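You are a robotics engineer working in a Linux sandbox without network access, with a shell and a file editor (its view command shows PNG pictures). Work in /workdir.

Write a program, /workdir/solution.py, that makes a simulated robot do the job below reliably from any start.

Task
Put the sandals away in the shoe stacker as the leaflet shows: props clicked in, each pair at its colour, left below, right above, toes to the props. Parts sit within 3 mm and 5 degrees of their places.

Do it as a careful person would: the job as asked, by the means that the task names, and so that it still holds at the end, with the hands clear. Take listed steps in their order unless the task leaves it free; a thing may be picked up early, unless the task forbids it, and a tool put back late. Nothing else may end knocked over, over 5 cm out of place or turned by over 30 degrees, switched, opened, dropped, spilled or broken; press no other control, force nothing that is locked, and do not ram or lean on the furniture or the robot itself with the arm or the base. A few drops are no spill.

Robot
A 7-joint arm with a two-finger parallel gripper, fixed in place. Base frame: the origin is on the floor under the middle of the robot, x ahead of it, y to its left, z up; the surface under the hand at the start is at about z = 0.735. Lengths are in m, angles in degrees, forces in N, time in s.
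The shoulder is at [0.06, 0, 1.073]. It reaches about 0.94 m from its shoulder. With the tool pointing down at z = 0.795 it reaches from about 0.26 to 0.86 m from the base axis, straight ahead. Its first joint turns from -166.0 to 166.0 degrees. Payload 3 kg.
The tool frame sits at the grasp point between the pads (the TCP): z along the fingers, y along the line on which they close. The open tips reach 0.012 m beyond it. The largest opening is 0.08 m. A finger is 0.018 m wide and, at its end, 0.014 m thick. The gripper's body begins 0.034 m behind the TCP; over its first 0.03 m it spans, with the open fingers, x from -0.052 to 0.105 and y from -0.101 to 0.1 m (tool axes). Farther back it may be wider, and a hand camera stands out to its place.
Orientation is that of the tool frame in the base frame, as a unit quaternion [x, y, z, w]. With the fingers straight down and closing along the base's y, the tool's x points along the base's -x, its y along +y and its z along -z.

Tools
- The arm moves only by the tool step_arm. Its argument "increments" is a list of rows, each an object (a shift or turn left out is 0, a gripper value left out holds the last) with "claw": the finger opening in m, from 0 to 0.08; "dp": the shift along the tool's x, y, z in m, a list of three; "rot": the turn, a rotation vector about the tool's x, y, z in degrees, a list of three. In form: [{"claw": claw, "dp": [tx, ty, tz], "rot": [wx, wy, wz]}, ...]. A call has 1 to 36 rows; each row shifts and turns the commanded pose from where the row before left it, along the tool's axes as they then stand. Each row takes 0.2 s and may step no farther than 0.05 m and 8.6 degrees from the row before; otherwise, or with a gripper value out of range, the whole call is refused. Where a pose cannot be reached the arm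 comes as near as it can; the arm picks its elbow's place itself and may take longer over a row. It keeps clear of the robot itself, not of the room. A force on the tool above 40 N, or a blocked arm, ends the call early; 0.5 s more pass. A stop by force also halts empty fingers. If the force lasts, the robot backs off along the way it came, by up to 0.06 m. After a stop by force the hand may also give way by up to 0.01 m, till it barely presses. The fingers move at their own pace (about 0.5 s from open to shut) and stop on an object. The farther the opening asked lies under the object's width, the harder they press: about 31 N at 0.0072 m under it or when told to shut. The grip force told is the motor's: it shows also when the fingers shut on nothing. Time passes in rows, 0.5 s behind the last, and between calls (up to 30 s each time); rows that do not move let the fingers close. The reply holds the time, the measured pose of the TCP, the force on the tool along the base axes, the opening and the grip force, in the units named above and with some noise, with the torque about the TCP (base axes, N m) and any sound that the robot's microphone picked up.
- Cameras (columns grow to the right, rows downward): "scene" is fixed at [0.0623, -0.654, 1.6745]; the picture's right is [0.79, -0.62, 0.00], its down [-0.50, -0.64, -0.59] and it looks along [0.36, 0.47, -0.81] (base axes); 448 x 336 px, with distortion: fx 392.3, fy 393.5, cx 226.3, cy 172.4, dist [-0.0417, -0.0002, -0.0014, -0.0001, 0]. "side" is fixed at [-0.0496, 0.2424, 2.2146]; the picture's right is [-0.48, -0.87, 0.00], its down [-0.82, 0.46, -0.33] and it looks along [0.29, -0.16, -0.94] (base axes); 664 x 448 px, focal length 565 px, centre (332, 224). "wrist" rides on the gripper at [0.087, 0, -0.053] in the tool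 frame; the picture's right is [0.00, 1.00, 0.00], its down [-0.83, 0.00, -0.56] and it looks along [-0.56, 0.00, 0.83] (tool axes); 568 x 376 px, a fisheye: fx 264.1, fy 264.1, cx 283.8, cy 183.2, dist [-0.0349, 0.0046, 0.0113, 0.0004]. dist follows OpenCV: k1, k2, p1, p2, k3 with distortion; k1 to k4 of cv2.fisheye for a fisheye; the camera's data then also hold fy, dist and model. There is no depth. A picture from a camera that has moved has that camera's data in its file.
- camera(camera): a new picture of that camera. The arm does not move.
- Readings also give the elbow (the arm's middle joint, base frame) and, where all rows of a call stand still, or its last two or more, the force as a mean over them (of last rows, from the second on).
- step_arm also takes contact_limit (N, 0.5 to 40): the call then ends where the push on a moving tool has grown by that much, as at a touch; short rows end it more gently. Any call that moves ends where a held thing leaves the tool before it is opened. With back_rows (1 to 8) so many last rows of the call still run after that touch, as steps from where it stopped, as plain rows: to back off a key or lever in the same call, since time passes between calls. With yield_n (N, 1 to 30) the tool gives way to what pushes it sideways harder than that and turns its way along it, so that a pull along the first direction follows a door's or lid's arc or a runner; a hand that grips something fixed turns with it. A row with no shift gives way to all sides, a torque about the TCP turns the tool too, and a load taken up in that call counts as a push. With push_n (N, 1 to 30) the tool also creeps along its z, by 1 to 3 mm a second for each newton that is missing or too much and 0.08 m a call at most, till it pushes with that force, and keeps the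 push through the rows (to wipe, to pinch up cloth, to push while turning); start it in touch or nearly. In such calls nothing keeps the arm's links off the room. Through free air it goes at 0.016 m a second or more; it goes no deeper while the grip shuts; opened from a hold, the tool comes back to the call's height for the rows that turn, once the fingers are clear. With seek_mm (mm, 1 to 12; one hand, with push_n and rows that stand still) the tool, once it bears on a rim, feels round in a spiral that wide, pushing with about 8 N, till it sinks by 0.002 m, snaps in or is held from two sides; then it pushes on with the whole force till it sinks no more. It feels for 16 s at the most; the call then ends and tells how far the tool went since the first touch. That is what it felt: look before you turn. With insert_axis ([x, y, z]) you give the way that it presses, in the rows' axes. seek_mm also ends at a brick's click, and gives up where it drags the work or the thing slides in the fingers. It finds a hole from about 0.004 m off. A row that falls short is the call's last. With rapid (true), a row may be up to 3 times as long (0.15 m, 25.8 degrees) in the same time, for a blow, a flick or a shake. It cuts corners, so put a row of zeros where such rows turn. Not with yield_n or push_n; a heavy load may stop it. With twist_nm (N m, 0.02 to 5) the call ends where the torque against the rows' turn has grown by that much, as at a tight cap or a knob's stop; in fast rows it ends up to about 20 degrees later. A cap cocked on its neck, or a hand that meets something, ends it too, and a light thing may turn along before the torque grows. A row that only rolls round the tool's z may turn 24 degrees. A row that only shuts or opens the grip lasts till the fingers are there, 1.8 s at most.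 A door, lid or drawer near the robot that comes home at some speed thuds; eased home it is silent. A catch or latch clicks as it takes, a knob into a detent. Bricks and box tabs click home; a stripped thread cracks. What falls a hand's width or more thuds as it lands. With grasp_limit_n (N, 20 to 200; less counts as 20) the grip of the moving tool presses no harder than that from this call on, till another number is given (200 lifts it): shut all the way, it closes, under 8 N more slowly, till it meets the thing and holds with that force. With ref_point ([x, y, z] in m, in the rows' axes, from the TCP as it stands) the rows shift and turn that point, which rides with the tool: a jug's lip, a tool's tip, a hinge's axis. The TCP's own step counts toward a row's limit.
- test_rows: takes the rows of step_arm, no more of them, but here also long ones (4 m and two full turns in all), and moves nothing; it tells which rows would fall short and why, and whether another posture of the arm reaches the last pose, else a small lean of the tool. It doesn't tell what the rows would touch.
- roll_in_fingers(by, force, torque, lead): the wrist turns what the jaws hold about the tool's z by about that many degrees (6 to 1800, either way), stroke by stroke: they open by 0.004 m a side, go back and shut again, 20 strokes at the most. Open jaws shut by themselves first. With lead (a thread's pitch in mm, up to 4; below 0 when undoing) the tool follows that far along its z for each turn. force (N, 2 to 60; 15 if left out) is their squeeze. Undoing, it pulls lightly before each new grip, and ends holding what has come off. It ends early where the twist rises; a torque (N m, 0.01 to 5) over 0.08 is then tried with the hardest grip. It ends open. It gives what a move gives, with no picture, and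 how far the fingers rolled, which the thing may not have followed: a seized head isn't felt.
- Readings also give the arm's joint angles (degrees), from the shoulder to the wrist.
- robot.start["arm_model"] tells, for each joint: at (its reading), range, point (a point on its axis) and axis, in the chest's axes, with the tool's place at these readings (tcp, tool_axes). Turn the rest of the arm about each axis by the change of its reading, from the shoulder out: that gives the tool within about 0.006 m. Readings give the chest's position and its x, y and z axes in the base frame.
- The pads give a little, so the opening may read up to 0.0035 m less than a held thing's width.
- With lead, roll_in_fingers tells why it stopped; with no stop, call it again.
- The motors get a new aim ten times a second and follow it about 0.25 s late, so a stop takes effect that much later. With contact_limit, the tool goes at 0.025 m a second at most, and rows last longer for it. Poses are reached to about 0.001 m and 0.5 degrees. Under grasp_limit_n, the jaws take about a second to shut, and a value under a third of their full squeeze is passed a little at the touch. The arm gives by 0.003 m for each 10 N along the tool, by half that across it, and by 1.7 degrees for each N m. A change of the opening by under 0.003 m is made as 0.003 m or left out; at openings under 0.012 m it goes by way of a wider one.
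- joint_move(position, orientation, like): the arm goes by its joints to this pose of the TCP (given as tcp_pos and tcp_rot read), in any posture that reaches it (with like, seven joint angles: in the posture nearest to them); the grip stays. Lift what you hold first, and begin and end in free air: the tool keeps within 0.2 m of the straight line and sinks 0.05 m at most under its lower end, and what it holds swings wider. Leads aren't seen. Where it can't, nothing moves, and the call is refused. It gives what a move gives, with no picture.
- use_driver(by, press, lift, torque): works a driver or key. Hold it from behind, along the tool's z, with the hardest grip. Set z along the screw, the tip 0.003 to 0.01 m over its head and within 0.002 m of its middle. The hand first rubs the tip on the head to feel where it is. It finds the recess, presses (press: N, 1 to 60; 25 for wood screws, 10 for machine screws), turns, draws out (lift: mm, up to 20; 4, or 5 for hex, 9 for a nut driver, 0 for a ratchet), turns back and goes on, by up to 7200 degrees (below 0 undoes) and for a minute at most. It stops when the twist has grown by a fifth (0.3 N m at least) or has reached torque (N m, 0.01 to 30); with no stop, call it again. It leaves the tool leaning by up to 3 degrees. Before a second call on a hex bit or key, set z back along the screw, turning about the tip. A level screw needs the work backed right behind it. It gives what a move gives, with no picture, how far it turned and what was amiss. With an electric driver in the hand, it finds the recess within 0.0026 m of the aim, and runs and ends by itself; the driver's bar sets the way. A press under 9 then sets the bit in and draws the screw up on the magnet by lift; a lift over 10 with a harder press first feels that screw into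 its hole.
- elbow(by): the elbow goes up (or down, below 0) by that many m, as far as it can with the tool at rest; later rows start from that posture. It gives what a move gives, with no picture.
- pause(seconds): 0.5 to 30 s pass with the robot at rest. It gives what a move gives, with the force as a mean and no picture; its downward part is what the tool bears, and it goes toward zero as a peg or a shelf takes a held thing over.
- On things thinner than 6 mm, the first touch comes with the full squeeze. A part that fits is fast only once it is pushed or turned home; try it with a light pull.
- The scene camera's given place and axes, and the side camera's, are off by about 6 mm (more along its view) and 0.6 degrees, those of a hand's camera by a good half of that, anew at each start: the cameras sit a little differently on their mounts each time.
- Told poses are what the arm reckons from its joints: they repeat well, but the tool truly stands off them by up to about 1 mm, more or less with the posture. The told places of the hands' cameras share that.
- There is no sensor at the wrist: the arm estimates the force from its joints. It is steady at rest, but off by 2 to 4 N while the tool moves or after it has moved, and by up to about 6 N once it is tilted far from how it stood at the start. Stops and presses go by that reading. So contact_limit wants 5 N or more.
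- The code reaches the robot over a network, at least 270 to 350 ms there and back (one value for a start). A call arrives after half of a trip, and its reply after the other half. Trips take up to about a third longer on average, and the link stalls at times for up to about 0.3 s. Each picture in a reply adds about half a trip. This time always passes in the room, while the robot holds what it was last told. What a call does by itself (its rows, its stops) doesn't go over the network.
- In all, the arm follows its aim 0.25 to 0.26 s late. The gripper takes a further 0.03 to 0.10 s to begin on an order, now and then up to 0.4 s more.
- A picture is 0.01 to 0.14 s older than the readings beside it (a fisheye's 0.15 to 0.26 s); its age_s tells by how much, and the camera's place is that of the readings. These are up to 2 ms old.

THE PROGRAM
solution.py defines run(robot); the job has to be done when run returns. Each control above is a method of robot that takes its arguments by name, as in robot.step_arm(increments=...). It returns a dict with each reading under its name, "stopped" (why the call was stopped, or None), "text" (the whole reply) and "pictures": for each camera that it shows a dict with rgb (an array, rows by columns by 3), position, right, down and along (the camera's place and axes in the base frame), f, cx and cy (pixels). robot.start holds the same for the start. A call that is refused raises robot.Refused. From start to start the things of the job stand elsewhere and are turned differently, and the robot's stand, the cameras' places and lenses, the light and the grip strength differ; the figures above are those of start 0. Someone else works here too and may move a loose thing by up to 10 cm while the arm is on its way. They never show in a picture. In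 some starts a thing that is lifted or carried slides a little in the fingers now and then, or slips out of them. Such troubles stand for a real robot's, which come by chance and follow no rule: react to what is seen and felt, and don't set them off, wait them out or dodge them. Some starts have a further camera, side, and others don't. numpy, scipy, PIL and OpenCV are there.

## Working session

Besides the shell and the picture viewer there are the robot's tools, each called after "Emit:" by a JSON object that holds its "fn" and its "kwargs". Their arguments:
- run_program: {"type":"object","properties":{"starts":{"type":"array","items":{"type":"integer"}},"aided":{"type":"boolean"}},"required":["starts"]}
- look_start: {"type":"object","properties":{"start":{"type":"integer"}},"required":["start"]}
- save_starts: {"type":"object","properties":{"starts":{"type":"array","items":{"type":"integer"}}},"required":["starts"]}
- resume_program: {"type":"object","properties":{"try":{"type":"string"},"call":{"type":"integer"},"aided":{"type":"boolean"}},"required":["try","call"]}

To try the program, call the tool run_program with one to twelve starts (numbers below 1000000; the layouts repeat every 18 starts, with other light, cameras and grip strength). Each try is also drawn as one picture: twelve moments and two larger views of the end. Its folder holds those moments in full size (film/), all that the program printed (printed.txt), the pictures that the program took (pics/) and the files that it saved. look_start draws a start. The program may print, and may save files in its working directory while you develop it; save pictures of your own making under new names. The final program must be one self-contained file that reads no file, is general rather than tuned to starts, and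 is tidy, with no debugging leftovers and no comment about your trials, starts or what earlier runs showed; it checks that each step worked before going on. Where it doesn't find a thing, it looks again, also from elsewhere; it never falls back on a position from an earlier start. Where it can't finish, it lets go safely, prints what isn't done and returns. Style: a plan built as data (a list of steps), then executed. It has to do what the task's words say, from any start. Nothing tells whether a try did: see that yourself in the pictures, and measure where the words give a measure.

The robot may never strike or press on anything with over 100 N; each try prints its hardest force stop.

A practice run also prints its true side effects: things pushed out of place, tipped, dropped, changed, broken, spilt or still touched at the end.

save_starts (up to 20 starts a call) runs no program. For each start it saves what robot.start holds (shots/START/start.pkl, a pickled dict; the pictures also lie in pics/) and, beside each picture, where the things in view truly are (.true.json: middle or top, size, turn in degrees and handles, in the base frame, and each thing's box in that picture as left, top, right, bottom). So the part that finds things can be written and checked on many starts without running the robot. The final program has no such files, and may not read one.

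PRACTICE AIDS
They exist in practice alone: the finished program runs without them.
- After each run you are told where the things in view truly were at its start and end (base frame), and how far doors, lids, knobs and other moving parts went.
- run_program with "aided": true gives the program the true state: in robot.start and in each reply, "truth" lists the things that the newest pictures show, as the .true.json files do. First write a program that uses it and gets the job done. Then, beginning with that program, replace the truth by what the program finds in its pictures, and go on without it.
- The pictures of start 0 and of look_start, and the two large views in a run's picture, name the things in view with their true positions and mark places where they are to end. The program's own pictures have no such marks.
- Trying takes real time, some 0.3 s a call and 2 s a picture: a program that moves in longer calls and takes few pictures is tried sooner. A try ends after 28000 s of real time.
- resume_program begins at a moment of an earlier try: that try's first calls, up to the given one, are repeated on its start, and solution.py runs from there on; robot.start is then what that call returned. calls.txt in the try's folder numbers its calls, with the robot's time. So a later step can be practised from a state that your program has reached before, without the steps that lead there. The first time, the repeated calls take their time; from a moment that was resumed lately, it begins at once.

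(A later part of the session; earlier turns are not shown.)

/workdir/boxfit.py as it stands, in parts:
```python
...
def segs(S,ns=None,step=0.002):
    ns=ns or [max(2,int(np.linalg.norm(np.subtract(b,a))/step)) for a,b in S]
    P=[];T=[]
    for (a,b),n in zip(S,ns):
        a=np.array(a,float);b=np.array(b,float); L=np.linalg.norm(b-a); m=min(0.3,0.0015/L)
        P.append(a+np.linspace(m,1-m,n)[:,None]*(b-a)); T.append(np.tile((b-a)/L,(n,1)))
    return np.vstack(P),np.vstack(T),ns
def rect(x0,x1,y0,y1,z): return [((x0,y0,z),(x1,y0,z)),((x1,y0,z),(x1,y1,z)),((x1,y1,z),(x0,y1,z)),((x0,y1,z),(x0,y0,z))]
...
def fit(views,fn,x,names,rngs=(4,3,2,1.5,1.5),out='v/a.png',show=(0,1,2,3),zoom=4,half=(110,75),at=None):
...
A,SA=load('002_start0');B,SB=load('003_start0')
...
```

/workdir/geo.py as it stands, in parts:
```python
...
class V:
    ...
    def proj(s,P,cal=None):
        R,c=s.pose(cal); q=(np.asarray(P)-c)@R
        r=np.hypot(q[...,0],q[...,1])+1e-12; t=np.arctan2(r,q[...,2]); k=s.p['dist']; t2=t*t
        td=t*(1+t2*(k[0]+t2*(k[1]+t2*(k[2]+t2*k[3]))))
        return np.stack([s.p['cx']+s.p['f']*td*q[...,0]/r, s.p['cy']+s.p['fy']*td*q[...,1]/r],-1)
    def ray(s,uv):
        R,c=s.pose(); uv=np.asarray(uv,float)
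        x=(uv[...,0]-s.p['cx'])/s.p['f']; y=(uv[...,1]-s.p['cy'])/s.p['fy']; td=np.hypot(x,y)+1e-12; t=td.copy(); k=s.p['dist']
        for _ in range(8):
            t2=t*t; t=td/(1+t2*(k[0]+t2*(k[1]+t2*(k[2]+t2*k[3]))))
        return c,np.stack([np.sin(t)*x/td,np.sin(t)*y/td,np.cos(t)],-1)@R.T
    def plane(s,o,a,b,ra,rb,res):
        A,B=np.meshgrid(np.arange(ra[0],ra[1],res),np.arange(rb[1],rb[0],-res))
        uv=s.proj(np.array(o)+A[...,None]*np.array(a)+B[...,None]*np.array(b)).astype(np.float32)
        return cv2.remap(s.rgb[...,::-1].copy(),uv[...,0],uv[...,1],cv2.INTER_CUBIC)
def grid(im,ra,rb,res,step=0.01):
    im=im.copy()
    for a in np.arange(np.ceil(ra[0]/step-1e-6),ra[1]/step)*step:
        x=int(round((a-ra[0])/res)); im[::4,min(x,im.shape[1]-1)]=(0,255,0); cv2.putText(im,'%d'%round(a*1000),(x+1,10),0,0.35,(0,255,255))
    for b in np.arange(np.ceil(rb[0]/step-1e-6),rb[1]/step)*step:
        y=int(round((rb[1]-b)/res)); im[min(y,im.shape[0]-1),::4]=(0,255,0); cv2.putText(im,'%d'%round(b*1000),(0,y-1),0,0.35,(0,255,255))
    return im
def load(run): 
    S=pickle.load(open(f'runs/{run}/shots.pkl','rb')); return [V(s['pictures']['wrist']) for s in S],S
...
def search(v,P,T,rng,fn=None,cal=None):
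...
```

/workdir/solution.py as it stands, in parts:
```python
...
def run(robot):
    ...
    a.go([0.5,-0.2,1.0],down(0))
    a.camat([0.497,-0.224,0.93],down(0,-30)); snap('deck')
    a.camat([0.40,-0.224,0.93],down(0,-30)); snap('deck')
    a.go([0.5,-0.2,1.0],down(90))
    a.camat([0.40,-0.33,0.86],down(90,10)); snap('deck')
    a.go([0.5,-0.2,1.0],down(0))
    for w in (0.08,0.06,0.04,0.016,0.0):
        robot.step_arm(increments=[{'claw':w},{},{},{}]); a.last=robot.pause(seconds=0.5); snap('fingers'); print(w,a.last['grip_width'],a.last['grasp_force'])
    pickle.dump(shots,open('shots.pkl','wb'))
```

View /workdir/v/a.png

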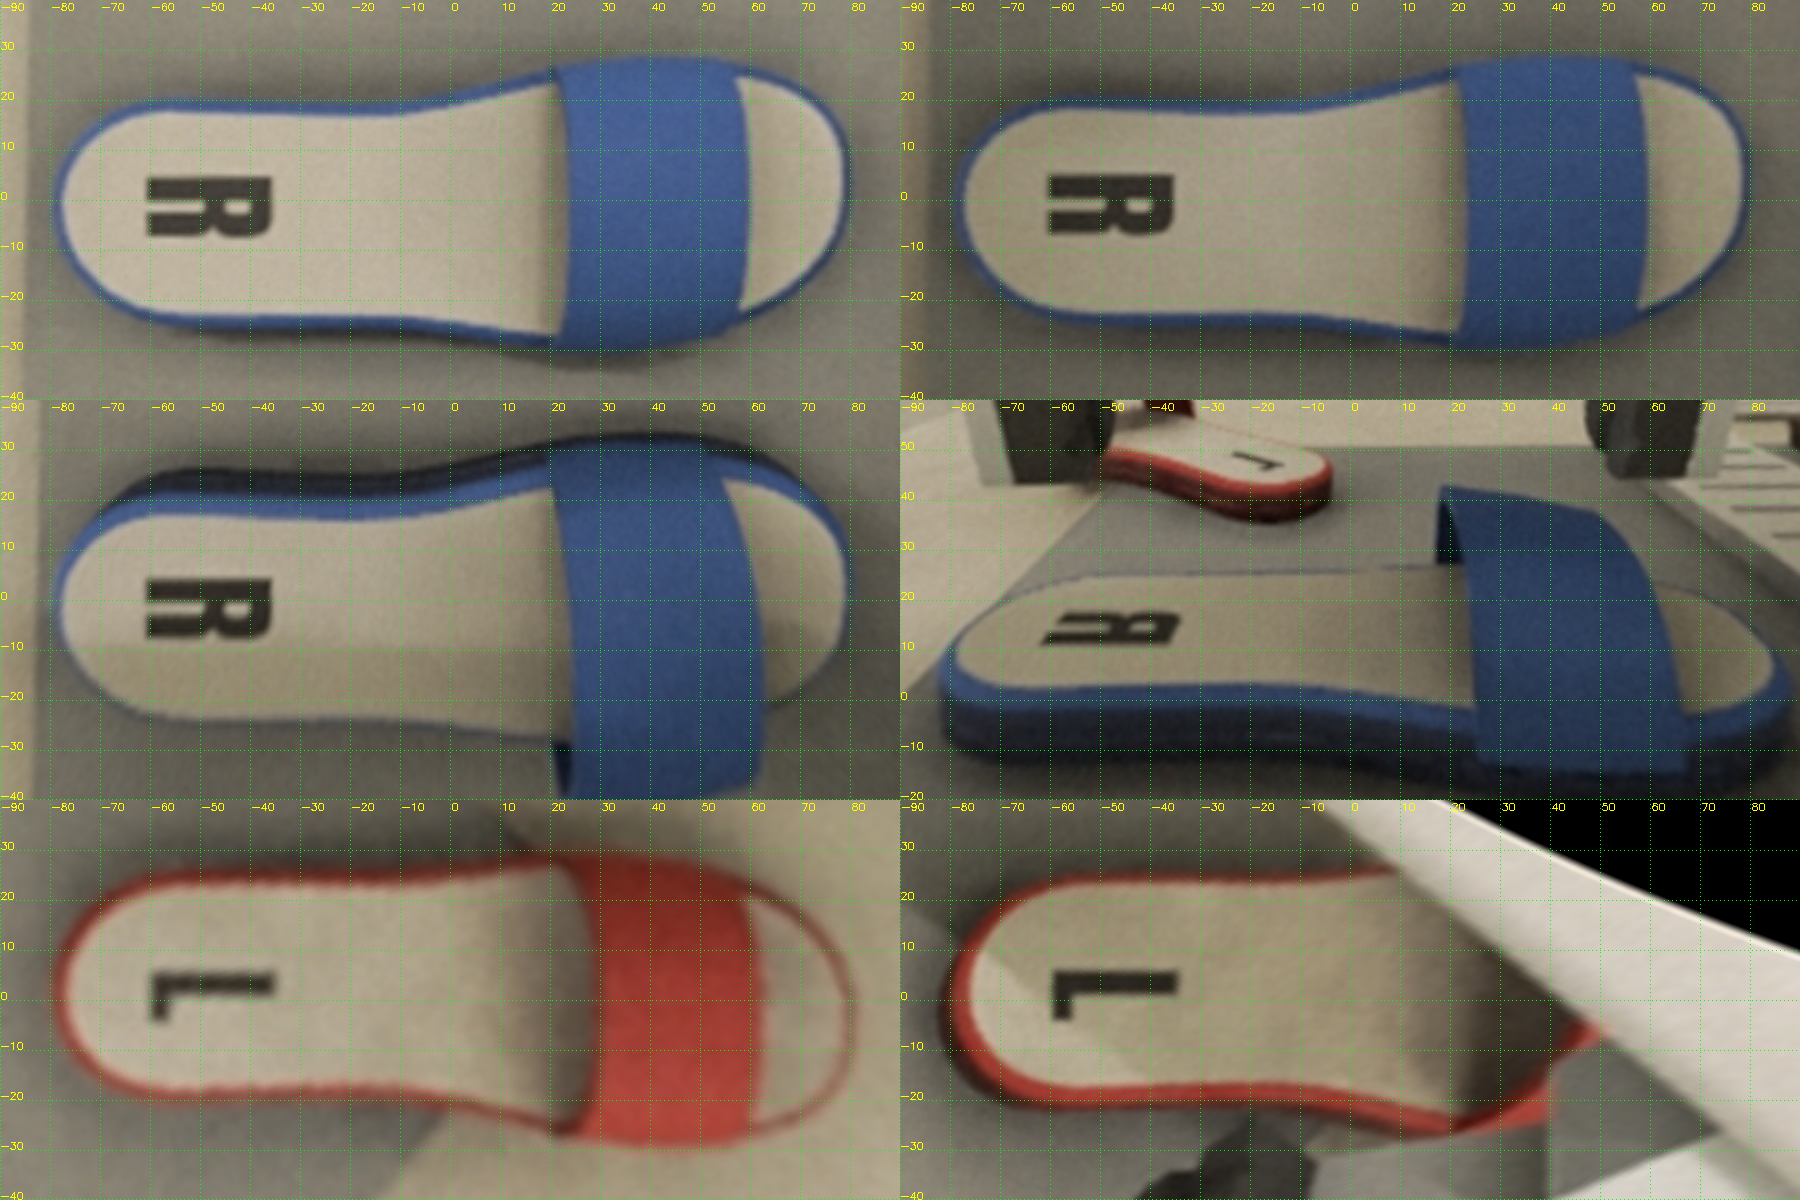

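```bash
cd /workdir; cat > f4.py <<'E'
from boxfit import *
# leaflet plane guess, then the dark base rectangle fitted in 3-D
vs=[B[9],B[10],B[11],A[3],A[4]]
def frame(x):
    R=Rot.from_euler('zy',[0,0]).as_matrix()
    R=Rot.from_euler('ZYX',[x[3]*10,-x[4]*10,x[5]*10]).as_matrix()
    return R,x[:3]
# triangulate the corners
def tri(obs):
    Aa=np.zeros((3,3));b=np.zeros(3)
    for v,uv in obs:
        c,d=v.ray(uv); M=np.eye(3)-np.outer(d,d); Aa+=M;b+=M@c
    return np.linalg.solve(Aa,b)
def px(x,y): return np.array([567-(x/2+60-0.25),375-(y/2+60-0.25)])
c1=tri([(B[10],px(168,425)),(A[3],px(1153-896,1138-632))]); c2=tri([(B[10],px(626,447)),(A[3],px(1494-896,1150-632))]); c3=tri([(B[10],px(129,72)),(A[3],px(1148-896,885-632))])
print(c1*1000,c2*1000,c3*1000,np.linalg.norm(c2-c1),np.linalg.norm(c3-c1))
a=(c3-c1)/np.linalg.norm(c3-c1); b=(c1-c2); b-=a*(a@b); b/=np.linalg.norm(b); R0=np.c_[a,b,np.cross(a,b)]; o0=(c2+c3)/2
def fn(x):
    return rect(-x[6],x[6],-x[7],x[7],0),[],R0@Rot.from_rotvec(x[3:6]*10).as_matrix(),o0+x[:3]
x=fit(vs,fn,[0,0,0,0,0,0,np.linalg.norm(c3-c1)*500,np.linalg.norm(c2-c1)*500],'x y z a b c hu hv',rngs=(5,3,2,2),show=(0,1),out='v/c.png')
_,_,R,o=fn(x); print('lean',np.degrees(np.arccos(R[2,0])),o,x[6]/x[7],117.5/155)
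k=x[7]/0.155
ra=(-0.165,0.165);rb=(-0.125,0.125);res=0.0002; ims=[]
for v in vs[:3]:
    d=np.zeros(6); P,T,_=segs(fn(x)[0]); P=P@R.T+o;T=T@R.T
    q,n,ok=search(v,P,T,2); r=least_squares(lambda d:np.r_[((v.proj(P,V.cal+d)-q)*n).sum(1)[ok],d*[500,500,500,100,100,100]],d,loss='cauchy',f_scale=0.3,x_scale=1e-3); v.d=r.x
    ims.append(v.plane(o,-R[:,1]*k,R[:,0]*k,ra,rb,res).astype(float))
im=np.clip(np.median(ims,0)*1.5,0,255).astype(np.uint8); cv2.imwrite('v/leaf.png',im)
cv2.imwrite('v/a.png',grid(im,ra,rb,res))
E
python3 f4.py
```

```text
[698.07 -46.25 750.71] [ 695.17 -184.63  748.93] [753.1  -46.32 839.34] 0.1384184239309486 0.1043198437563985
{'x': -2.0, 'y': -0.2, 'z': 1.8, 'a': -1.9, 'b': -3.2, 'c': -1.3, 'hu': 51.8, 'hv': 68.3} 0.31
lean 29.97589521854092 [ 0.72 -0.12  0.8 ] 0.758477396232381 0.7580645161290323
```

View /workdir/v/a.png

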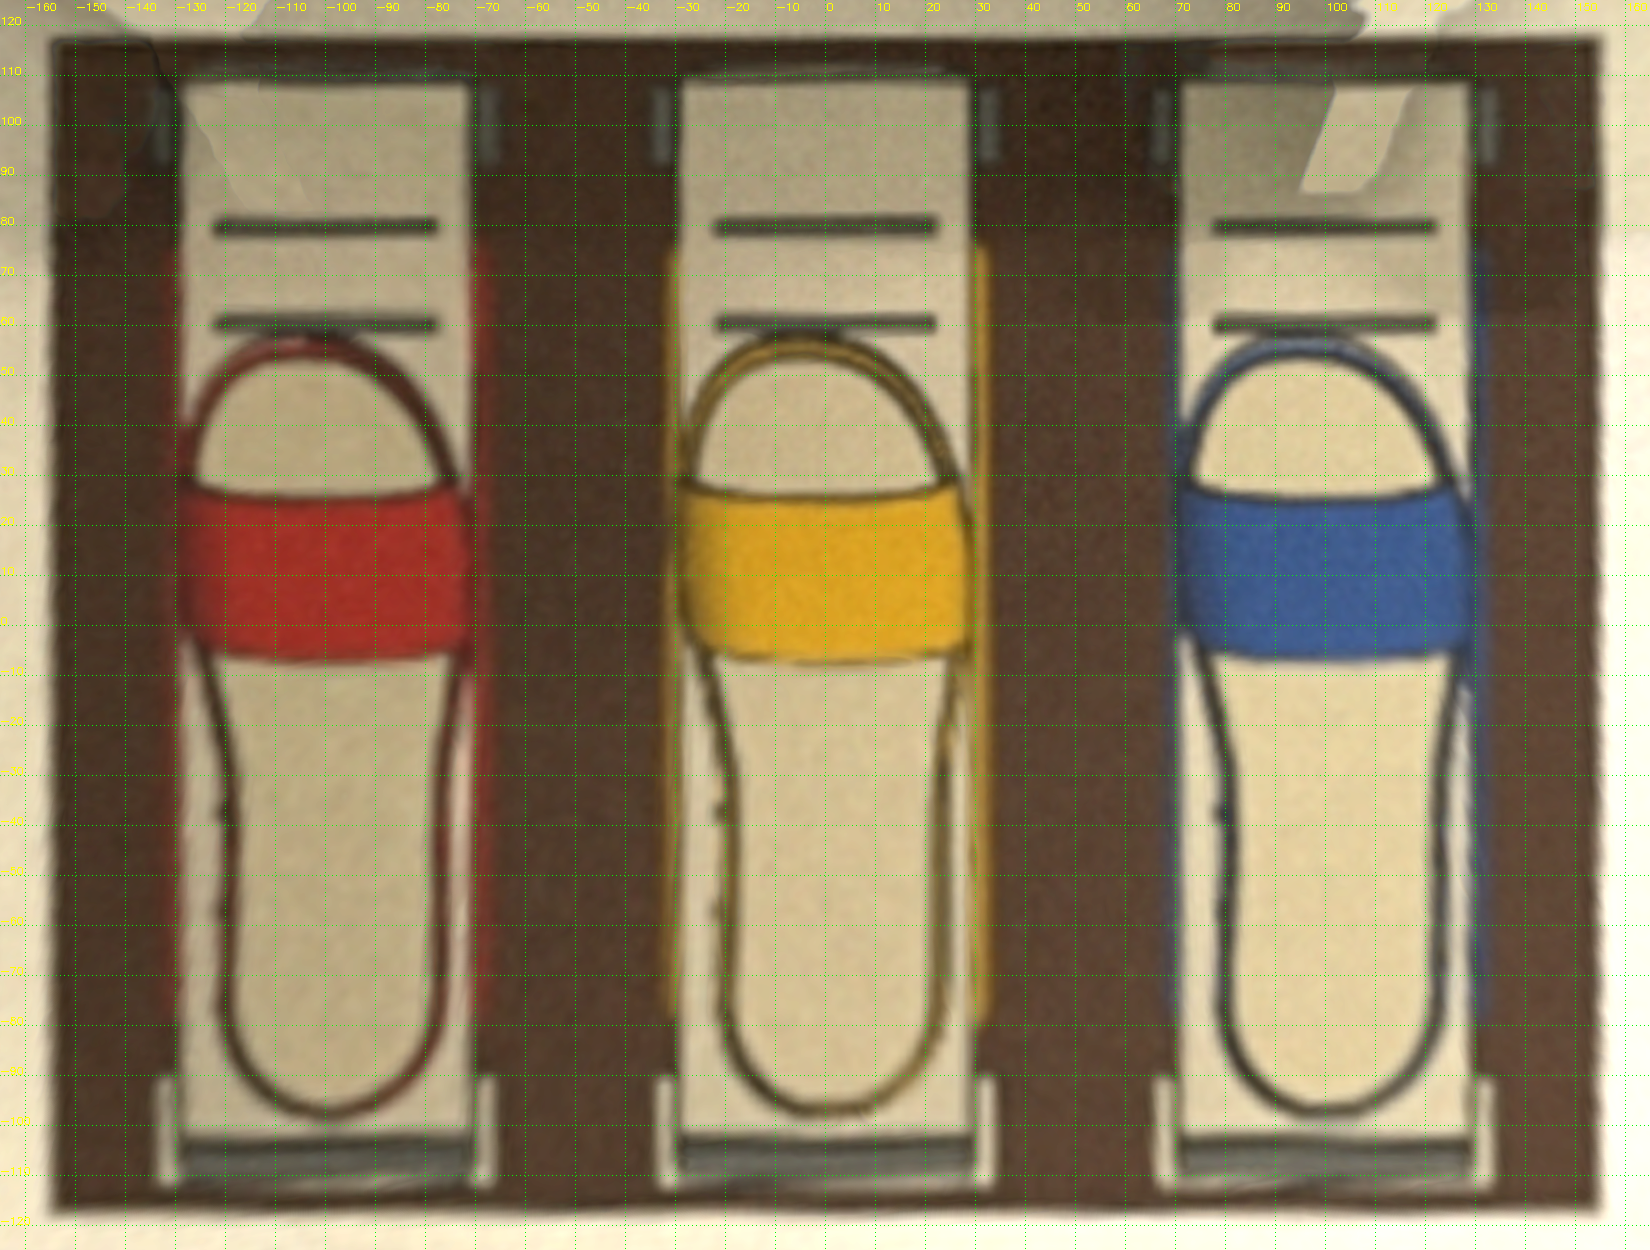

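```bash
cd /workdir; cat > lib1.py <<'E'
import numpy as np, pickle
from scipy.spatial.transform import Rotation as Rot
np.set_printoptions(precision=2,suppress=True,linewidth=170)
def pose(p=(0,0,0),yaw=0,pitch=0,roll=0):
    T=np.eye(4); T[:3,:3]=Rot.from_euler('ZYX',[yaw,-pitch,roll],degrees=True).as_matrix(); T[:3,3]=p; return T
FLIP=np.diag([-1.,1,-1,1]); inv=np.linalg.inv
def up(T,h): T=T.copy(); T[2,3]+=h; return T
def atz(T,z): T=T.copy(); T[2,3]=z; return T
def wrap(a): return (a+180)%360-180
def head(T): return np.degrees(np.arctan2(T[0,1]*-1,T[1,1]))
def twist(T): return (head(T)-np.degrees(np.arctan2(T[1,3],T[0,3]-0.06))+135)%360-135
class Arm:
    def __init__(s,robot):
        s.r=robot; s.take(robot.start); s.aim=s.T.copy(); s.shots=[]; s.truth=robot.start.get('truth')
    def take(s,r):
        s.last=r; s.T=np.eye(4); s.T[:3,:3]=Rot.from_quat(r['tcp_rot']).as_matrix(); s.T[:3,3]=r['tcp_pos']
        extra=[l for l in r['text'].split('\n') if not l.startswith(('time','tcp_','ft_force','moment','grip_w','grasp_f','joint','elbow','chest'))]
        if extra: print('    >>',r['time'],extra)
        if r['stopped']: s.aim=s.T.copy()
        return r
    def send(s,path,claw=None,**kw):
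        rows=[];A=s.aim
        for B in path:
            D=inv(A)@B; row={'dp':D[:3,3].tolist(),'rot':Rot.from_matrix(D[:3,:3]).as_rotvec(degrees=True).tolist()}
            if claw is not None: row['claw']=claw
            rows.append(row);A=B
        for i in range(0,len(rows),36):
            s.aim=path[min(i+36,len(rows))-1]; s.take(s.r.step_arm(increments=rows[i:i+36],**kw))
            if s.last['stopped']: break
        return s.last
    def go(s,B,step=0.035,ang=7,tag='',**kw):
        A=s.aim; az=lambda T:np.degrees(np.arctan2(T[1,3],T[0,3]-0.06))
        dy=twist(B)-twist(A)+wrap(az(B)-az(A))
        rv=Rot.from_matrix((pose(yaw=dy)@A)[:3,:3].T@B[:3,:3]).as_rotvec()
        n=int(max(1,np.ceil(np.linalg.norm(B[:3,3]-A[:3,3])/step),np.ceil((abs(dy)+np.degrees(np.linalg.norm(rv)))/ang)))
        path=[]
        for t in np.arange(1,n+1)/n:
            T=pose(yaw=dy*t)@A; T[:3,:3]=T[:3,:3]@Rot.from_rotvec(rv*t).as_matrix(); T[:3,3]=A[:3,3]+t*(B[:3,3]-A[:3,3]); path.append(T)
        s.send(path,**kw)
        if tag: s.show(tag,B)
    def err(s,B): return (s.T[:3,3]-B[:3,3])*1000,Rot.from_matrix(s.T[:3,:3]@B[:3,:3].T).as_rotvec(degrees=True)
    def show(s,tag,B):
        print(tag,s.last['time'],*s.err(B),'F',s.last['ft_force'],'w',s.last['grip_width'],s.last['grasp_force'],np.round(s.last['joint angles']).astype(int))
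    def settle(s,B,n=3):
        for i in range(n):
            dp,dr=s.err(B)
            if np.linalg.norm(dp)<0.35 and np.linalg.norm(dr)<0.2: break
            A=s.aim.copy(); A[:3,3]-=dp/1000*0.8; A[:3,:3]=Rot.from_rotvec(-dr*0.8,degrees=True).as_matrix()@A[:3,:3]
            if np.linalg.norm(dp)>20: break
            s.send([A]); s.show('   settle',B)
    def shift(s,d,**kw):
        B=s.aim.copy(); B[:3,3]+=d; s.go(B,**kw)
    def claw(s,w):
        s.take(s.r.step_arm(increments=[{'claw':w}])); print('   claw',w,s.last['grip_width'],s.last['grasp_force'],s.last['ft_force'])
    def snap(s,tag):
        r=s.r.camera(camera='wrist'); r['tag']=tag; r['T']=s.T.copy(); r['w']=s.last['grip_width']; s.shots.append(r); s.truth=r.get('truth'); return r
    def near(s,name,p):
        c=[t for t in s.truth if name in t['name']]
        return min(c,key=lambda t:np.linalg.norm(np.array(t['centre'])-p)) if c else None
E
cat lib1.py > solution.py; cat >> solution.py <<'E'
def run(robot):
    a=Arm(robot)
    try: job(a)
    finally: pickle.dump(a.shots,open('shots.pkl','wb'))
def job(a):
    a.go(pose((0.42,0.15,1.05),20,-20)@FLIP); a.snap('over')
    b=a.near('stacker base',0); yaw=b['yaw']+90; B=pose((*b['centre'][:2],0.7575),yaw)
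    for i,(u,v,p) in enumerate([(-0.03,0,-25),(0,0.3,-25),(0,-0.3,-25)]):
        a.go(B@pose((u,v,0.24),0,p)@FLIP); a.snap('survey')
    things={}
    for s in a.shots:
        for t in s['truth']: things[(t['name'],tuple(t['centre']))]=t
    things=list(things.values())
    loc=lambda t:(inv(B)@np.r_[t['centre'],1])[:3]
    def carry(name,t,G,hover,w,turn=0):
        a.go(atz(a.aim,max(0.9,a.aim[2,3])))
        for k in range(3):
            O=pose((*t['centre'][:2],t['foot_top_z'][0]),t['yaw']+turn); T=O@G@FLIP
            if name=='prop' and not -60<twist(T)<120: O=O@pose(yaw=180); T=O@G@FLIP
            print('==',name,t['centre'],t['yaw'],'twist',twist(T))
            if not -112<twist(T)<202 or np.hypot(T[0,3]-0.06,T[1,3])>0.785: print('SKIP'); return False
            a.go(atz(T,0.9),claw=w,tag='above'); a.snap(name+' high'); a.go(up(T,hover)); a.snap(name+' hover')
            t2=a.near(t['name'],np.array(t['centre']))
            if np.linalg.norm(np.subtract(t2['centre'],t['centre']))<0.002: break
            print('MOVED',t2); t=t2; a.go(atz(a.aim,0.9))
        a.go(up(T,0.004),step=0.02,contact_limit=8); a.go(T,contact_limit=8,tag='down'); a.claw(0.0); a.snap(name+' gripped')
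        print('   truth',a.near(t['name'],a.T[:3,3]))
        a.go(up(T,0.03),step=0.015,tag='lift'); a.go(atz(T,0.885+G[2,3]),tag='lift'); return True
    def report(name,p):
        t=a.near(name,p)
        if t: print('   TRUE',name,loc(t)*1000,wrap(t['yaw']-yaw),t['tilt'],t['foot_top_z'])
    bays={'red':0.1,'yellow':0,'blue':-0.1}
    props=sorted([t for t in things if t['name']=='deck prop'],key=lambda t:-loc(t)[1])
    for t,v in zip(props,bays.values()):
        G=pose((0,0,0.052))
        if not carry('prop',t,G,0.045,0.08,90): continue
        T=B@pose((0.101,v,0))@G@FLIP
        a.go(atz(T,a.aim[2,3]),tag='over'); a.go(up(T,0.017),step=0.02,tag='hover'); a.settle(up(T,0.017)); a.snap('prop held'); report('prop',T[:3,3])
        a.shift([0,0,-0.02],step=0.002,contact_limit=12); a.show('insert',T); a.snap('prop in'); report('prop',T[:3,3])
        a.take(a.r.step_arm(increments=[{}]*8,push_n=25,seek_mm=3)); a.show('push',T); a.aim=a.T.copy()
        a.claw(0.08); a.go(up(T,0.05),step=0.02); a.snap('prop done'); report('prop',T[:3,3])
    def sandal(col,side):
        c=sorted([t for t in things if t['name'].startswith(col)],key=lambda t:loc(t)[1])
        lefty={'red':0,'yellow':1,'blue':1}[col]
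        return c[lefty if side>0 else 1-lefty]
    D=pose((0.0032,0,0.0446),0,12.8)
    def put(name,t,G,P,hover,w):
        if not carry(name,t,G,hover,w,90 if name=='deck' else 0): return
        T=P@G@FLIP
        a.go(atz(T,max(a.aim[2,3],T[2,3]+0.04)),tag='over'); a.go(up(T,0.02),step=0.02,tag='hover'); a.settle(up(T,0.02)); a.snap(name+' held'); report(t['name'],T[:3,3])
        a.shift([0,0,-0.022],step=0.003,contact_limit=6); a.show('down',T); a.snap(name+' down'); report(t['name'],T[:3,3])
        a.claw(w); a.go(up(T,0.07),step=0.02); a.snap(name+' done'); report(t['name'],T[:3,3])
    for col,v in bays.items(): put('left',sandal(col,1),pose((-0.022,0.0025,0.0135)),B@pose((0,v,0)),0.05,0.07)
    decks=sorted([t for t in things if t['name']=='stacker deck'],key=lambda t:-loc(t)[1])
    for t,v in zip(decks,bays.values()): put('deck',t,pose((-0.015,0,0.0132)),B@pose((0,v,0))@D,0.05,0.076)
    for col,v in bays.items(): put('right',sandal(col,-1),pose((-0.022,-0.0025,0.0135)),B@pose((0,v,0))@D@pose((-0.0187,0,0.009)),0.05,0.07)
    a.go(atz(a.aim,1.0)); a.go(B@pose((-0.03,0,0.24),0,-25)@FLIP); a.snap('end')
E
```

```text
(no output)
```

Emit:
{"fn": "run_program", "kwargs": {"starts": [0], "aided": true}}

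```text
start 0: the program ran to its end; ended at 379 s after 235 calls; force stops 1, the hardest at 40 N; side effects: none; picture: runs/004_start0/film.png
truly, at the start (base frame, m): red beach sandal middle [0.586, -0.439, 0.763], turned -51.0 degrees; stacker deck middle [0.497, 0.208, 0.753], turned -90.0 degrees; red beach sandal middle [0.489, 0.331, 0.763], turned -87.0 degrees; yellow beach sandal middle [0.334, 0.402, 0.763], turned -98.0 degrees; stacker deck middle [0.317, 0.032, 0.753], turned 180.0 degrees; yellow beach sandal middle [0.32, -0.418, 0.763], turned 118.0 degrees; blue beach sandal middle [0.628, 0.303, 0.763], turned -178.0 degrees; stacker deck middle [0.497, -0.224, 0.753], turned -90.0 degrees; blue beach sandal middle [0.447, -0.366, 0.763], turned 91.0 degrees; deck prop middle [0.317, 0.204, 0.78], turned 0.0 degrees; deck prop middle [0.317, -0.143, 0.78], turned 0.0 degrees; deck prop middle [0.317, -0.218, 0.78], turned 0.0 degrees; stacker base middle [0.497, -0.008, 0.763], turned -90.0 degrees; grey work board middle [0.447, -0.008, 0.739], turned -90.0 degrees; stacker leaflet middle [0.789, 0.008, 0.868], turned -92.0 degrees
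truly, at the end (base frame, m): red beach sandal middle [0.497, 0.092, 0.793], turned 0.0 degrees; stacker deck middle [0.497, 0.208, 0.753], turned -90.0 degrees; red beach sandal middle [0.489, 0.331, 0.763], turned -86.0 degrees; yellow beach sandal middle [0.334, 0.402, 0.763], turned -98.0 degrees; stacker deck middle [0.499, -0.007, 0.812], turned -90.0 degrees; yellow beach sandal middle [0.475, -0.008, 0.825], turned 1.0 degrees; blue beach sandal middle [0.496, -0.108, 0.777], turned 0.0 degrees; stacker deck middle [0.497, -0.108, 0.811], turned -90.0 degrees; blue beach sandal middle [0.477, -0.108, 0.826], turned 0.0 degrees; deck prop middle [0.471, 0.108, 0.765], turned -62.0 degrees; deck prop middle [0.597, -0.008, 0.795], turned -90.0 degrees; deck prop middle [0.597, -0.108, 0.795], turned 90.0 degrees; stacker base middle [0.497, -0.008, 0.763], turned -90.0 degrees; grey work board middle [0.447, -0.008, 0.739], turned -90.0 degrees; stacker leaflet middle [0.789, 0.008, 0.868], turned -92.0 degrees
 -0.366, 0.763] 91.0 twist 135.8577948569834
    >> 347.4 ['stops so far: 1, the hardest at 40 N']
above 347.4 [-1.88 -0.65 -1.2 ] [ 0.24  0.08 -0.35] F [0.1, -0.3, 0.6] w 0.0702 0.1 [ -10   18  -36  127   17   40 -147]
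    >> 349.4 ['stops so far: 1, the hardest at 40 N']
    >> 352.6 ['stops so far: 1, the hardest at 40 N']
    >> 353.7 ['stops so far: 1, the hardest at 40 N']
down 353.7 [-1.68  0.15 -0.6 ] [ 0.24  0.08 -0.35] F [0.6, -1.7, 0.4] w 0.0702 0.1 [ -20   37  -22  123   32   26 -158]
    >> 355.5 ['mean force: [0.53, -0.94, -0.32]', 'stops so far: 1, the hardest at 40 N']
   claw 0.0 0.0311 28.3 [0.2, -0.9, -0.7]
   truth {'name': 'blue beach sandal', 'centre': [0.446, -0.366, 0.763], 'size': [0.16, 0.059, 0.04], 'yaw': 91.0, 'tilt': 0, 'foot_top_z': [0.743, 0.783]}
    >> 357.5 ['stops so far: 1, the hardest at 40 N']
lift 357.5 [-2.28 -0.25 -1.5 ] [ 0.08  0.08 -0.27] F [1.3, -0.7, 0.0] w 0.0311 28.2 [ -18   33  -25  125   29   28 -156]
    >> 359.2 ['stops so far: 1, the hardest at 40 N']
lift 359.2 [-2.08 -1.15 -0.7 ] [ 0.24  0.08 -0.35] F [0.5, -0.9, -1.8] w 0.0311 28.6 [ -10   18  -36  127   17   40 -147]
    >> 363.1 ['stops so far: 1, the hardest at 40 N']
over 363.1 [-0.53 -0.7  -0.7 ] [ 0.13 -0.06 -0.1 ] F [-0.4, -2.0, -1.5] w 0.0305 26.9 [  6  -7 -22 162   5  12 -22]
    >> 364.8 ['stops so far: 1, the hardest at 40 N']
hover 364.8 [-0.83  0.1  -0.72] [ 0.05 -0.06 -0.46] F [-0.1, -1.8, -0.7] w 0.0305 27.3 [  8   8 -14 157  54   4 -59]
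    >> 365.9 ['stops so far: 1, the hardest at 40 N']
   settle 365.9 [ 0.67 -0.5   0.08] [ 0.11 -0.06  0.01] F [0.8, -1.5, -0.6] w 0.0305 27.1 [  8   8 -15 157  52   4 -58]
    >> 367.0 ['stops so far: 1, the hardest at 40 N']
   settle 367.0 [-0.23  0.1   0.08] [ 0.11 -0.06  0.01] F [0.3, -1.1, -0.7] w 0.0305 27.2 [  8   8 -15 157  53   4 -58]
   TRUE blue beach sandal [ -20.  -101.    89.5] 0.0 9 [0.814, 0.881]
    >> 370.0 ['stops so far: 1, the hardest at 40 N']
down 370.0 [0.17 0.   0.18] [-0.01 -0.64  0.11] F [-1.1, -0.4, 3.7] w 0.0308 27.0 [  6  13 -10 153  71   3 -75]
   TRUE blue beach sandal [ -20.  -101.    70.5] 0.0 11 [0.793, 0.864]
    >> 371.8 ['mean force: [0.11, -1.03, 1.34]', 'stops so far: 1, the hardest at 40 N']
   claw 0.07 0.0697 0.0 [0.2, -1.2, 1.0]
    >> 373.7 ['stops so far: 1, the hardest at 40 N']
   TRUE blue beach sandal [ -20.  -100.    68.5] 0.0 13 [0.789, 0.862]
    >> 375.9 ['stops so far: 1, the hardest at 40 N']
    >> 378.0 ['stops so far: 1, the hardest at 40 N']
```

```bash
cd /workdir; sed -i "s/'elbow','chest'))\]/'elbow','chest','stops so','mean force'))]/" lib1.py; grep -v "stops so far\|mean force" runs/004_start0/printed.txt | grep -v "settle\|^above\|^over" | cut -c1-190 | head -100
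```

```text
== prop [0.317, 0.204, 0.78] 0.0 twist 51.55835643933773
down 25.4 [-0.3 -0.2 -0.1] [-0.16  0.    0.  ] F [0.5, 0.3, 1.5] w 0.0799 0.1 [ 45   7  -5 167   6   6 -55]
   claw 0.0 0.0697 30.7 [0.6, 0.4, 1.6]
   truth {'name': 'deck prop', 'centre': [0.317, 0.204, 0.78], 'size': [0.07, 0.016, 0.075], 'yaw': 0.0, 'tilt': 0, 'foot_top_z': [0.743, 0.818]}
lift 29.3 [-0.8 -0.3 -0.6] [-0.16  0.    0.  ] F [0.8, -0.1, -0.3] w 0.0697 31.3 [ 47  -1  -9 169  -1  12 -51]
lift 31.0 [-0.8 -0.6  0. ] [-0.16  0.    0.  ] F [0.6, 0.6, 0.2] w 0.0697 31.4 [ 48 -26 -11 167  -8  39 -46]
    >> 34.1 ['heard: thud', 'stopped in row 11: the held thing left the tool; the commanded pose is now the measured one']
hover 36.3 [-0.2  0.2 -0.3] [-0.11  0.11  0.34] F [-0.5, -1.1, 1.7] w 0.0 24.3 [ 26  24 -15 128  13  30   1]
   TRUE prop [-26.  116.    7.5] -62.0 90 [0.757, 0.773]
insert 43.1 [-0.2 -0.1 -2.4] [ 0.23 -0.34 -0.11] F [0.8, 0.0, -0.3] w 0.0 24.1 [ 25  27 -14 128  14  27   0]
   TRUE prop [-26.  116.    7.5] -62.0 90 [0.757, 0.773]
push 60.2 [  1.1  -2.7 -27.8] [-0.11 -0.23 -3.44] F [1.5, -1.0, 0.9] w 0.0 24.5 [ 24  30 -13 126  16  24   2]
   claw 0.08 0.0799 0.1 [1.2, -0.6, 0.3]
   TRUE prop [-26.  116.    7.5] -62.0 90 [0.757, 0.773]
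== prop [0.317, -0.143, 0.78] 0.0 twist 119.09244806947413
down 74.5 [-0.6 -0.2  0.3] [ 0.16 -0.   -0.08] F [1.2, -0.8, 1.3] w 0.0799 0.0 [  19    7  -36  170   45    6 -151]
   claw 0.0 0.0697 30.8 [1.5, -0.7, 0.4]
   truth {'name': 'deck prop', 'centre': [0.317, -0.143, 0.781], 'size': [0.07, 0.016, 0.075], 'yaw': 0.0, 'tilt': 0, 'foot_top_z': [0.743, 0.818]}
lift 79.4 [-1.1  0.3 -0.5] [ 0.16 -0.   -0.08] F [1.0, -0.1, 0.6] w 0.0697 30.9 [  80   44  -86  167   81   45 -171]
lift 81.1 [-0.7 -0.2 -0.3] [ 0.08  0.08 -0.08] F [0.4, -1.3, 0.2] w 0.0697 30.8 [  98   59 -117  168   58   65 -160]
hover 86.6 [-0.5 -0.4  0. ] [0.   0.23 0.34] F [0.9, -0.5, 0.2] w 0.0697 30.8 [ 72  72 -77 123  81  70 -47]
   TRUE prop [100.    0.   54.5] -90.0 0 [0.774, 0.849]
insert 92.4 [-0.7 -0.1 10.9] [-0.23  0.    0.23] F [1.1, -0.6, 0.3] w 0.0697 30.5 [ 72  73 -77 123  82  70 -47]
   TRUE prop [100.    0.   47.5] -90.0 0 [0.768, 0.843]
push 102.7 [-1.3  0.5 -0.3] [-0.46 -0.11  0.34] F [-0.1, -4.5, 1.4] w 0.0697 30.7 [ 72  71 -74 123  82  67 -47]
   claw 0.08 0.0797 0.1 [0.8, -1.1, -0.3]
   TRUE prop [100.    0.   37.5] -90.0 0 [0.757, 0.832]
== prop [0.317, -0.218, 0.78] 0.0 twist -49.6937566484371
down 116.6 [0.3 0.5 2. ] [-0.41  0.08  0.16] F [0.2, 0.5, 0.7] w 0.0797 0.1 [ 61  70 -76 158  95  66  -6]
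   claw 0.0 0.0697 31.2 [0.4, -1.1, 1.1]
   truth {'name': 'deck prop', 'centre': [0.318, -0.218, 0.781], 'size': [0.07, 0.016, 0.075], 'yaw': 0.0, 'tilt': 0, 'foot_top_z': [0.743, 0.818]}
lift 120.4 [0.3 0.6 1.9] [-0.32  0.    0.16] F [1.1, -0.9, -0.9] w 0.0697 30.4 [ 64  70 -83 159  89  68  -4]
lift 122.1 [0.4 1.6 1.8] [-0.32  0.    0.16] F [0.9, -1.5, -1.0] w 0.0697 31.4 [  72   72 -106  160   69   78    1]
hover 127.8 [1.  0.2 1.6] [-0.57  0.11 -0.23] F [1.0, -0.4, -0.2] w 0.0697 30.7 [ 59  68 -75 121  77  66 -55]
   TRUE prop [ 102.  -100.    52.5] 90.0 1 [0.773, 0.848]
insert 133.8 [ 0.3 -0.3 14.3] [-0.23 -0.23 -0.23] F [0.8, -1.1, 0.5] w 0.0697 31.3 [ 59  67 -74 121  77  65 -56]
   TRUE prop [ 102.  -100.    50.5] 90.0 0 [0.77, 0.845]
push 139.2 [-2.   0.1  1.4] [-0.23 -0.34  0.34] F [1.0, -0.8, 1.0] w 0.0697 31.2 [ 58  67 -72 121  78  63 -57]
   claw 0.08 0.0797 0.1 [0.8, -0.6, -0.2]
   TRUE prop [ 100.  -100.    37.5] 90.0 0 [0.757, 0.832]
== left [0.586, -0.439, 0.763] -51.0 twist -11.730359305604765
down 152.7 [ 0.6  -0.37 -1.  ] [ 0.1  -0.05  0.07] F [0.9, -0.1, -0.3] w 0.0697 0.0 [ 12  79 -67  92  79  67 -25]
   claw 0.0 0.0313 28.6 [0.1, -0.2, 0.0]
   truth {'name': 'red beach sandal', 'centre': [0.587, -0.439, 0.763], 'size': [0.16, 0.059, 0.04], 'yaw': -52.0, 'tilt': 0, 'foot_top_z': [0.743, 0.783]}
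lift 156.7 [ 0.4   0.13 -1.  ] [ 0.21 -0.1   0.18] F [1.4, -0.7, -1.5] w 0.0311 28.1 [ 13  77 -69  94  78  69 -25]
lift 158.4 [ 0.2  -0.67 -1.  ] [0.26 0.   0.07] F [0.4, -1.5, -1.9] w 0.0311 28.0 [ 16  70 -78  95  71  78 -24]
hover 164.4 [ 0.3  0.1 -0.4] [ 0.11 -0.11 -0.11] F [1.3, -1.0, 0.0] w 0.0311 28.2 [ 98  67 -74 142  88  62 -40]
   TRUE red beach sandal [  0.  100.   40.5] -1.0 0 [0.778, 0.818]
down 169.7 [-0.3  0.  14.6] [-0.23  0.34 -0.11] F [0.0, -0.5, 0.9] w 0.0311 27.9 [ 98  67 -73 142  88  62 -40]
   TRUE red beach sandal [ -1.  101.   35.5] -1.0 0 [0.773, 0.813]
   claw 0.07 0.0699 0.0 [0.7, -0.6, 0.4]
   TRUE red beach sandal [ -1.  100.   35.5] 0.0 0 [0.773, 0.813]
== left [0.334, 0.402, 0.763] -98.0 twist 205.43125971191398
SKIP
== left [0.628, 0.303, 0.763] -178.0 twist 154.95286832409272
down 188.5 [-0.37  0.33  0.6 ] [0.23 0.   0.06] F [0.3, -0.3, 1.1] w 0.0699 0.1 [  70   65  -51   94   61   53 -188]
   claw 0.0 0.0313 27.7 [0.0, 0.0, 1.1]
   truth {'name': 'blue beach sandal', 'centre': [0.628, 0.304, 0.763], 'size': [0.16, 0.059, 0.04], 'yaw': -179.0, 'tilt': 0, 'foot_top_z': [0.743, 0.783]}
lift 192.8 [-0.57  0.13  0.1 ] [0.23 0.   0.06] F [1.4, 0.1, -0.6] w 0.0313 27.9 [  71   61  -53   96   59   55 -187]
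lift 194.5 [-0.57  0.03  0.8 ] [0.11 0.   0.18] F [0.6, 0.1, -0.4] w 0.0313 28.2 [  77   53  -62   98   52   63 -184]
hover 202.8 [1.1 0.  0.1] [-0.23  0.    0.34] F [0.7, 0.0, -0.1] w 0.0311 28.1 [ 70  64 -72 142  86  59 -67]
   TRUE blue beach sandal [   0.  -100.    38.5] 0.0 1 [0.776, 0.817]
down 209.4 [ 0.  -0.6  0.5] [ 0.23 -0.23  0.34] F [1.5, -1.2, 0.5] w 0.0311 27.5 [ 68  64 -69 141  89  58 -69]
   TRUE blue beach sandal [  -1.  -100.    19.5] 0.0 0 [0.757, 0.797]
   claw 0.07 0.0699 0.1 [1.4, -1.0, 0.3]
   TRUE blue beach sandal [  -1.  -100.    19.5] 0.0 0 [0.757, 0.797]
== deck [0.497, 0.208, 0.753] -90.0 twist -26.23827270787669
down 224.2 [ 1.2 -0.2 11.7] [ 0.34  0.34 -0.11] F [1.1, -1.1, 0.6] w 0.0759 0.0 [104  70 -70 133  88  62 -25]
   claw 0.0 0.0 23.9 [0.4, -0.8, -0.3]
   truth {'name': 'stacker deck', 'centre': [0.497, 0.208, 0.753], 'size': [0.058, 0.222, 0.021], 'yaw': -90.0, 'tilt': 0, 'foot_top_z': [0.743, 0.764]}
lift 227.4 [-1.1  0.2 -0.3] [ 0.   -0.11 -0.11] F [-0.3, -0.2, -0.6] w 0.0 24.1 [106  69 -72 134  86  63 -24]
lift 229.2 [-0.7  1.4  0.1] [-0.46 -0.23  0.  ] F [0.8, -1.3, -1.2] w 0.0 24.0 [113  65 -89 137  72  71 -20]
hover 232.7 [-0.35  0.7   1.35] [-0.44 -0.17 -0.16] F [0.8, -2.6, 0.5] w 0.0 24.3 [107  67 -78 149  96  54 -43]
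   TRUE stacker deck [  0.  216.   -4.5] -90.0 0 [0.743, 0.764]
down 239.0 [-0.05  0.5  -1.85] [-0.21 -0.06 -0.14] F [-0.1, -1.0, 0.9] w 0.0 23.9 [104  67 -74 148 100  53 -45]
   TRUE stacker deck [  0.  216.   -4.5] -90.0 0 [0.743, 0.764]
   claw 0.076 0.0759 0.1 [-0.1, -1.0, 0.9]
   TRUE stacker deck [  0.  216.   -4.5] -90.0 0 [0.743, 0.764]
== deck [0.317, 0.032, 0.753] 180.0 twist -100.36369182244712
down 254.5 [0.2 0.6 0.6] [-0.16 -0.16  0.32] F [1.3, -0.6, 0.0] w 0.0759 0.1 [122  72 -66 167 110  67  44]
   claw 0.0 0.0572 30.7 [1.7, -0.1, 0.3]
   truth {'name': 'stacker deck', 'centre': [0.317, 0.032, 0.753], 'size': [0.058, 0.222, 0.021], 'yaw': -180.0, 'tilt': 0, 'foot_top_z': [0.743, 0.764]}
lift 258.4 [-0.2  0.8  0. ] [-0.24 -0.08 -0.08] F [0.9, -1.0, -0.8] w 0.0572 31.2 [126  72 -73 170 104  69  46]
lift 260.0 [-0.8  1.2  0.7] [-0.24 -0.08 -0.16] F [1.8, -1.3, -1.8] w 0.0572 30.9 [ 136   79 -102  174   76   80   53]
hover 265.5 [0.15 0.6  0.95] [-0.43  0.06 -0.28] F [1.4, -1.9, 0.2] w 0.0572 31.2 [ 94  67 -80 150  99  58 -59]
   TRUE stacker deck [ 1.   0.  74.5] -90.0 13 [0.797, 0.866]
down 272.0 [ 0.45  0.7  -0.15] [ 0.04 -0.06 -0.34] F [0.4, -0.8, 0.9] w 0.0572 31.0 [ 92  68 -76 150 103  57 -61]
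   TRUE stacker deck [ 2.   1.  54.5] -90.0 13 [0.777, 0.846]
   claw 0.076 0.0764 0.1 [0.4, -0.5, -0.3]
   TRUE stacker deck [ 2.   1.  54.5] -90.0 13 [0.777, 0.846]
== deck [0.497, -0.224, 0.753] -90.0 twist 27.95961679471202
down 285.9 [ 0.4 -0.4 -0.6] [0.11 0.23 0.34] F [1.8, -0.7, 0.5] w 0.0764 0.0 [ 47  69 -67 131  88  60 -80]
   claw 0.0 0.0572 31.3 [1.0, -0.6, 0.2]
   truth {'name': 'stacker deck', 'centre': [0.497, -0.224, 0.754], 'size': [0.058, 0.222, 0.021], 'yaw': -90.0, 'tilt': 0, 'foot_top_z': [0.743, 0.764]}
lift 289.6 [-0.3 -0.9 -0.1] [0.11 0.23 0.34] F [2.3, -1.2, -1.3] w 0.0572 30.8 [ 50  68 -71 133  85  62 -79]
lift 291.3 [ 0.5 -1.4  0. ] [0.11 0.23 0.34] F [1.4, -0.9, -1.2] w 0.0572 31.3 [ 57  63 -88 135  71  70 -74]
hover 294.6 [ 0.35 -1.2  -0.35] [-0.05  0.28  0.46] F [1.4, -0.8, -0.2] w 0.0572 30.8 [ 76  63 -79 148  97  58 -75]
   TRUE stacker deck [   0.  -100.    75.5] -90.0 13 [0.798, 0.868]
down 301.1 [-0.15  0.   -1.05] [ 0.24  0.17 -0.09] F [0.5, -0.8, 0.8] w 0.0572 31.0 [ 74  63 -75 147 101  56 -76]
   TRUE stacker deck [   0.  -100.    54.5] -90.0 13 [0.777, 0.846]
```

```bash
cd /workdir; grep ">>" runs/004_start0/printed.txt | sed "s/'stops so far[^']*',* *//; s/'mean force[^']*',* *//" | grep -v "\[\]$" | cut -c1-330; cat > mont.py <<'E'
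import pickle,cv2,numpy as np,sys
S=pickle.load(open(f'runs/{sys.argv[1]}/shots.pkl','rb'))
if len(sys.argv)==2: print([(i,s['tag']) for i,s in enumerate(S)]); sys.exit()
ims=[]
for i in map(int,sys.argv[2:]):
    im=S[i]['pictures']['wrist']['rgb'][::-1,::-1,::-1][30:,30:-30].copy(); cv2.putText(im,f"{i} {S[i]['tag']}",(5,15),0,0.5,(0,0,255)); ims.append(im)
while len(ims)%3: ims.append(ims[0]*0)
cv2.imwrite('v/a.png',np.vstack([np.hstack(ims[i:i+3]) for i in range(0,len(ims),3)]))
E
python3 mont.py 004_start0
```

```text
    >> 34.1 ['heard: thud', 'stopped in row 11: the held thing left the tool; the commanded pose is now the measured one']
    >> 60.2 ['the tool went since the first touch: [0.0015, -0.0025, 0.0]', 'stopped in row 8: the force on the tool passed its limit at 40 N (the readings are from after the stop); the commanded pose is now the measured one']
    >> 92.4 ["stopped in row 7: the force on the tool changed by as much as was asked; the commanded pose now lies on the row's line, as far along as the tool got"]
    >> 102.7 ['the tool went since the first touch: [-0.0007, 0.0007, -0.0012]', 'heard: snap', 'stopped in row 8: it sank and bears again, or is held from two sides; the commanded pose is now the measured one']
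    >> 133.8 ["stopped in row 6: the force on the tool changed by as much as was asked; the commanded pose now lies on the row's line, as far along as the tool got"]
    >> 139.2 ['the tool went since the first touch: [-0.0022, 0.0004, -0.0129]', 'heard: snap', 'stopped in row 8: it sank and bears again, or is held from two sides; the commanded pose is now the measured one']
    >> 169.7 ["stopped in row 4: the force on the tool changed by as much as was asked; the commanded pose now lies on the row's line, as far along as the tool got"]
    >> 209.4 ["stopped in row 8: the force on the tool changed by as much as was asked; the commanded pose now lies on the row's line, as far along as the tool got"]
    >> 222.8 ["stopped in row 3: the force on the tool changed by as much as was asked; the commanded pose now lies on the row's line, as far along as the tool got"]
    >> 224.2 ["stopped in row 1: the force on the tool changed by as much as was asked; the commanded pose now lies on the row's line, as far along as the tool got"]
    >> 272.0 ["stopped in row 8: the force on the tool changed by as much as was asked; the commanded pose now lies on the row's line, as far along as the tool got"]
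    >> 301.1 ["stopped in row 8: the force on the tool changed by as much as was asked; the commanded pose now lies on the row's line, as far along as the tool got"]
    >> 338.2 ["stopped in row 8: the force on the tool changed by as much as was asked; the commanded pose now lies on the row's line, as far along as the tool got"]
[(0, 'over'), (1, 'survey'), (2, 'survey'), (3, 'survey'), (4, 'prop high'), (5, 'prop hover'), (6, 'prop gripped'), (7, 'prop held'), (8, 'prop in'), (9, 'prop done'), (10, 'prop high'), (11, 'prop hover'), (12, 'prop gripped'), (13, 'prop held'), (14, 'prop in'), (15, 'prop done'), (16, 'prop high'), (17, 'prop hover'), (18, 'prop gripped'), (19, 'prop held'), (20, 'prop in'), (21, 'prop done'), (22, 'left high'), (23, 'left hover'), (24, 'left gripped'), (25, 'left held'), (26, 'left down'), (27, 'left done'), (28, 'left high'), (29, 'left hover'), (30, 'left gripped'), (31, 'left held'), (32, 'left down'), (33, 'left done'), (34, 'deck high'), (35, 'deck hover'), (36, 'deck gripped'), (37, 'deck held'), (38, 'deck down'), (39, 'deck done'), (40, 'deck high'), (41, 'deck hover'), (42, 'deck gripped'), (43, 'deck held'), (44, 'deck down'), (45, 'deck done'), (46, 'deck high'), (47, 'deck hover'), (48, 'deck gripped'), (49, 'deck held'), (50, 'deck down'), (51, 'deck done'), (52, 'right high'), (53, 'right hover'), (54, 'right gripped'), (55, 'right held'), (56, 'right down'), (57, 'right done'), (58, 'right high'), (59, 'right hover'), (60, 'right gripped'), (61, 'right held'), (62, 'right down'), (63, 'right done'), (64, 'end')]
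```

```bash
cd /workdir; python3 mont.py 004_start0 5 13 15 29 31 33 47 49 64
```

```text
(no output)
```

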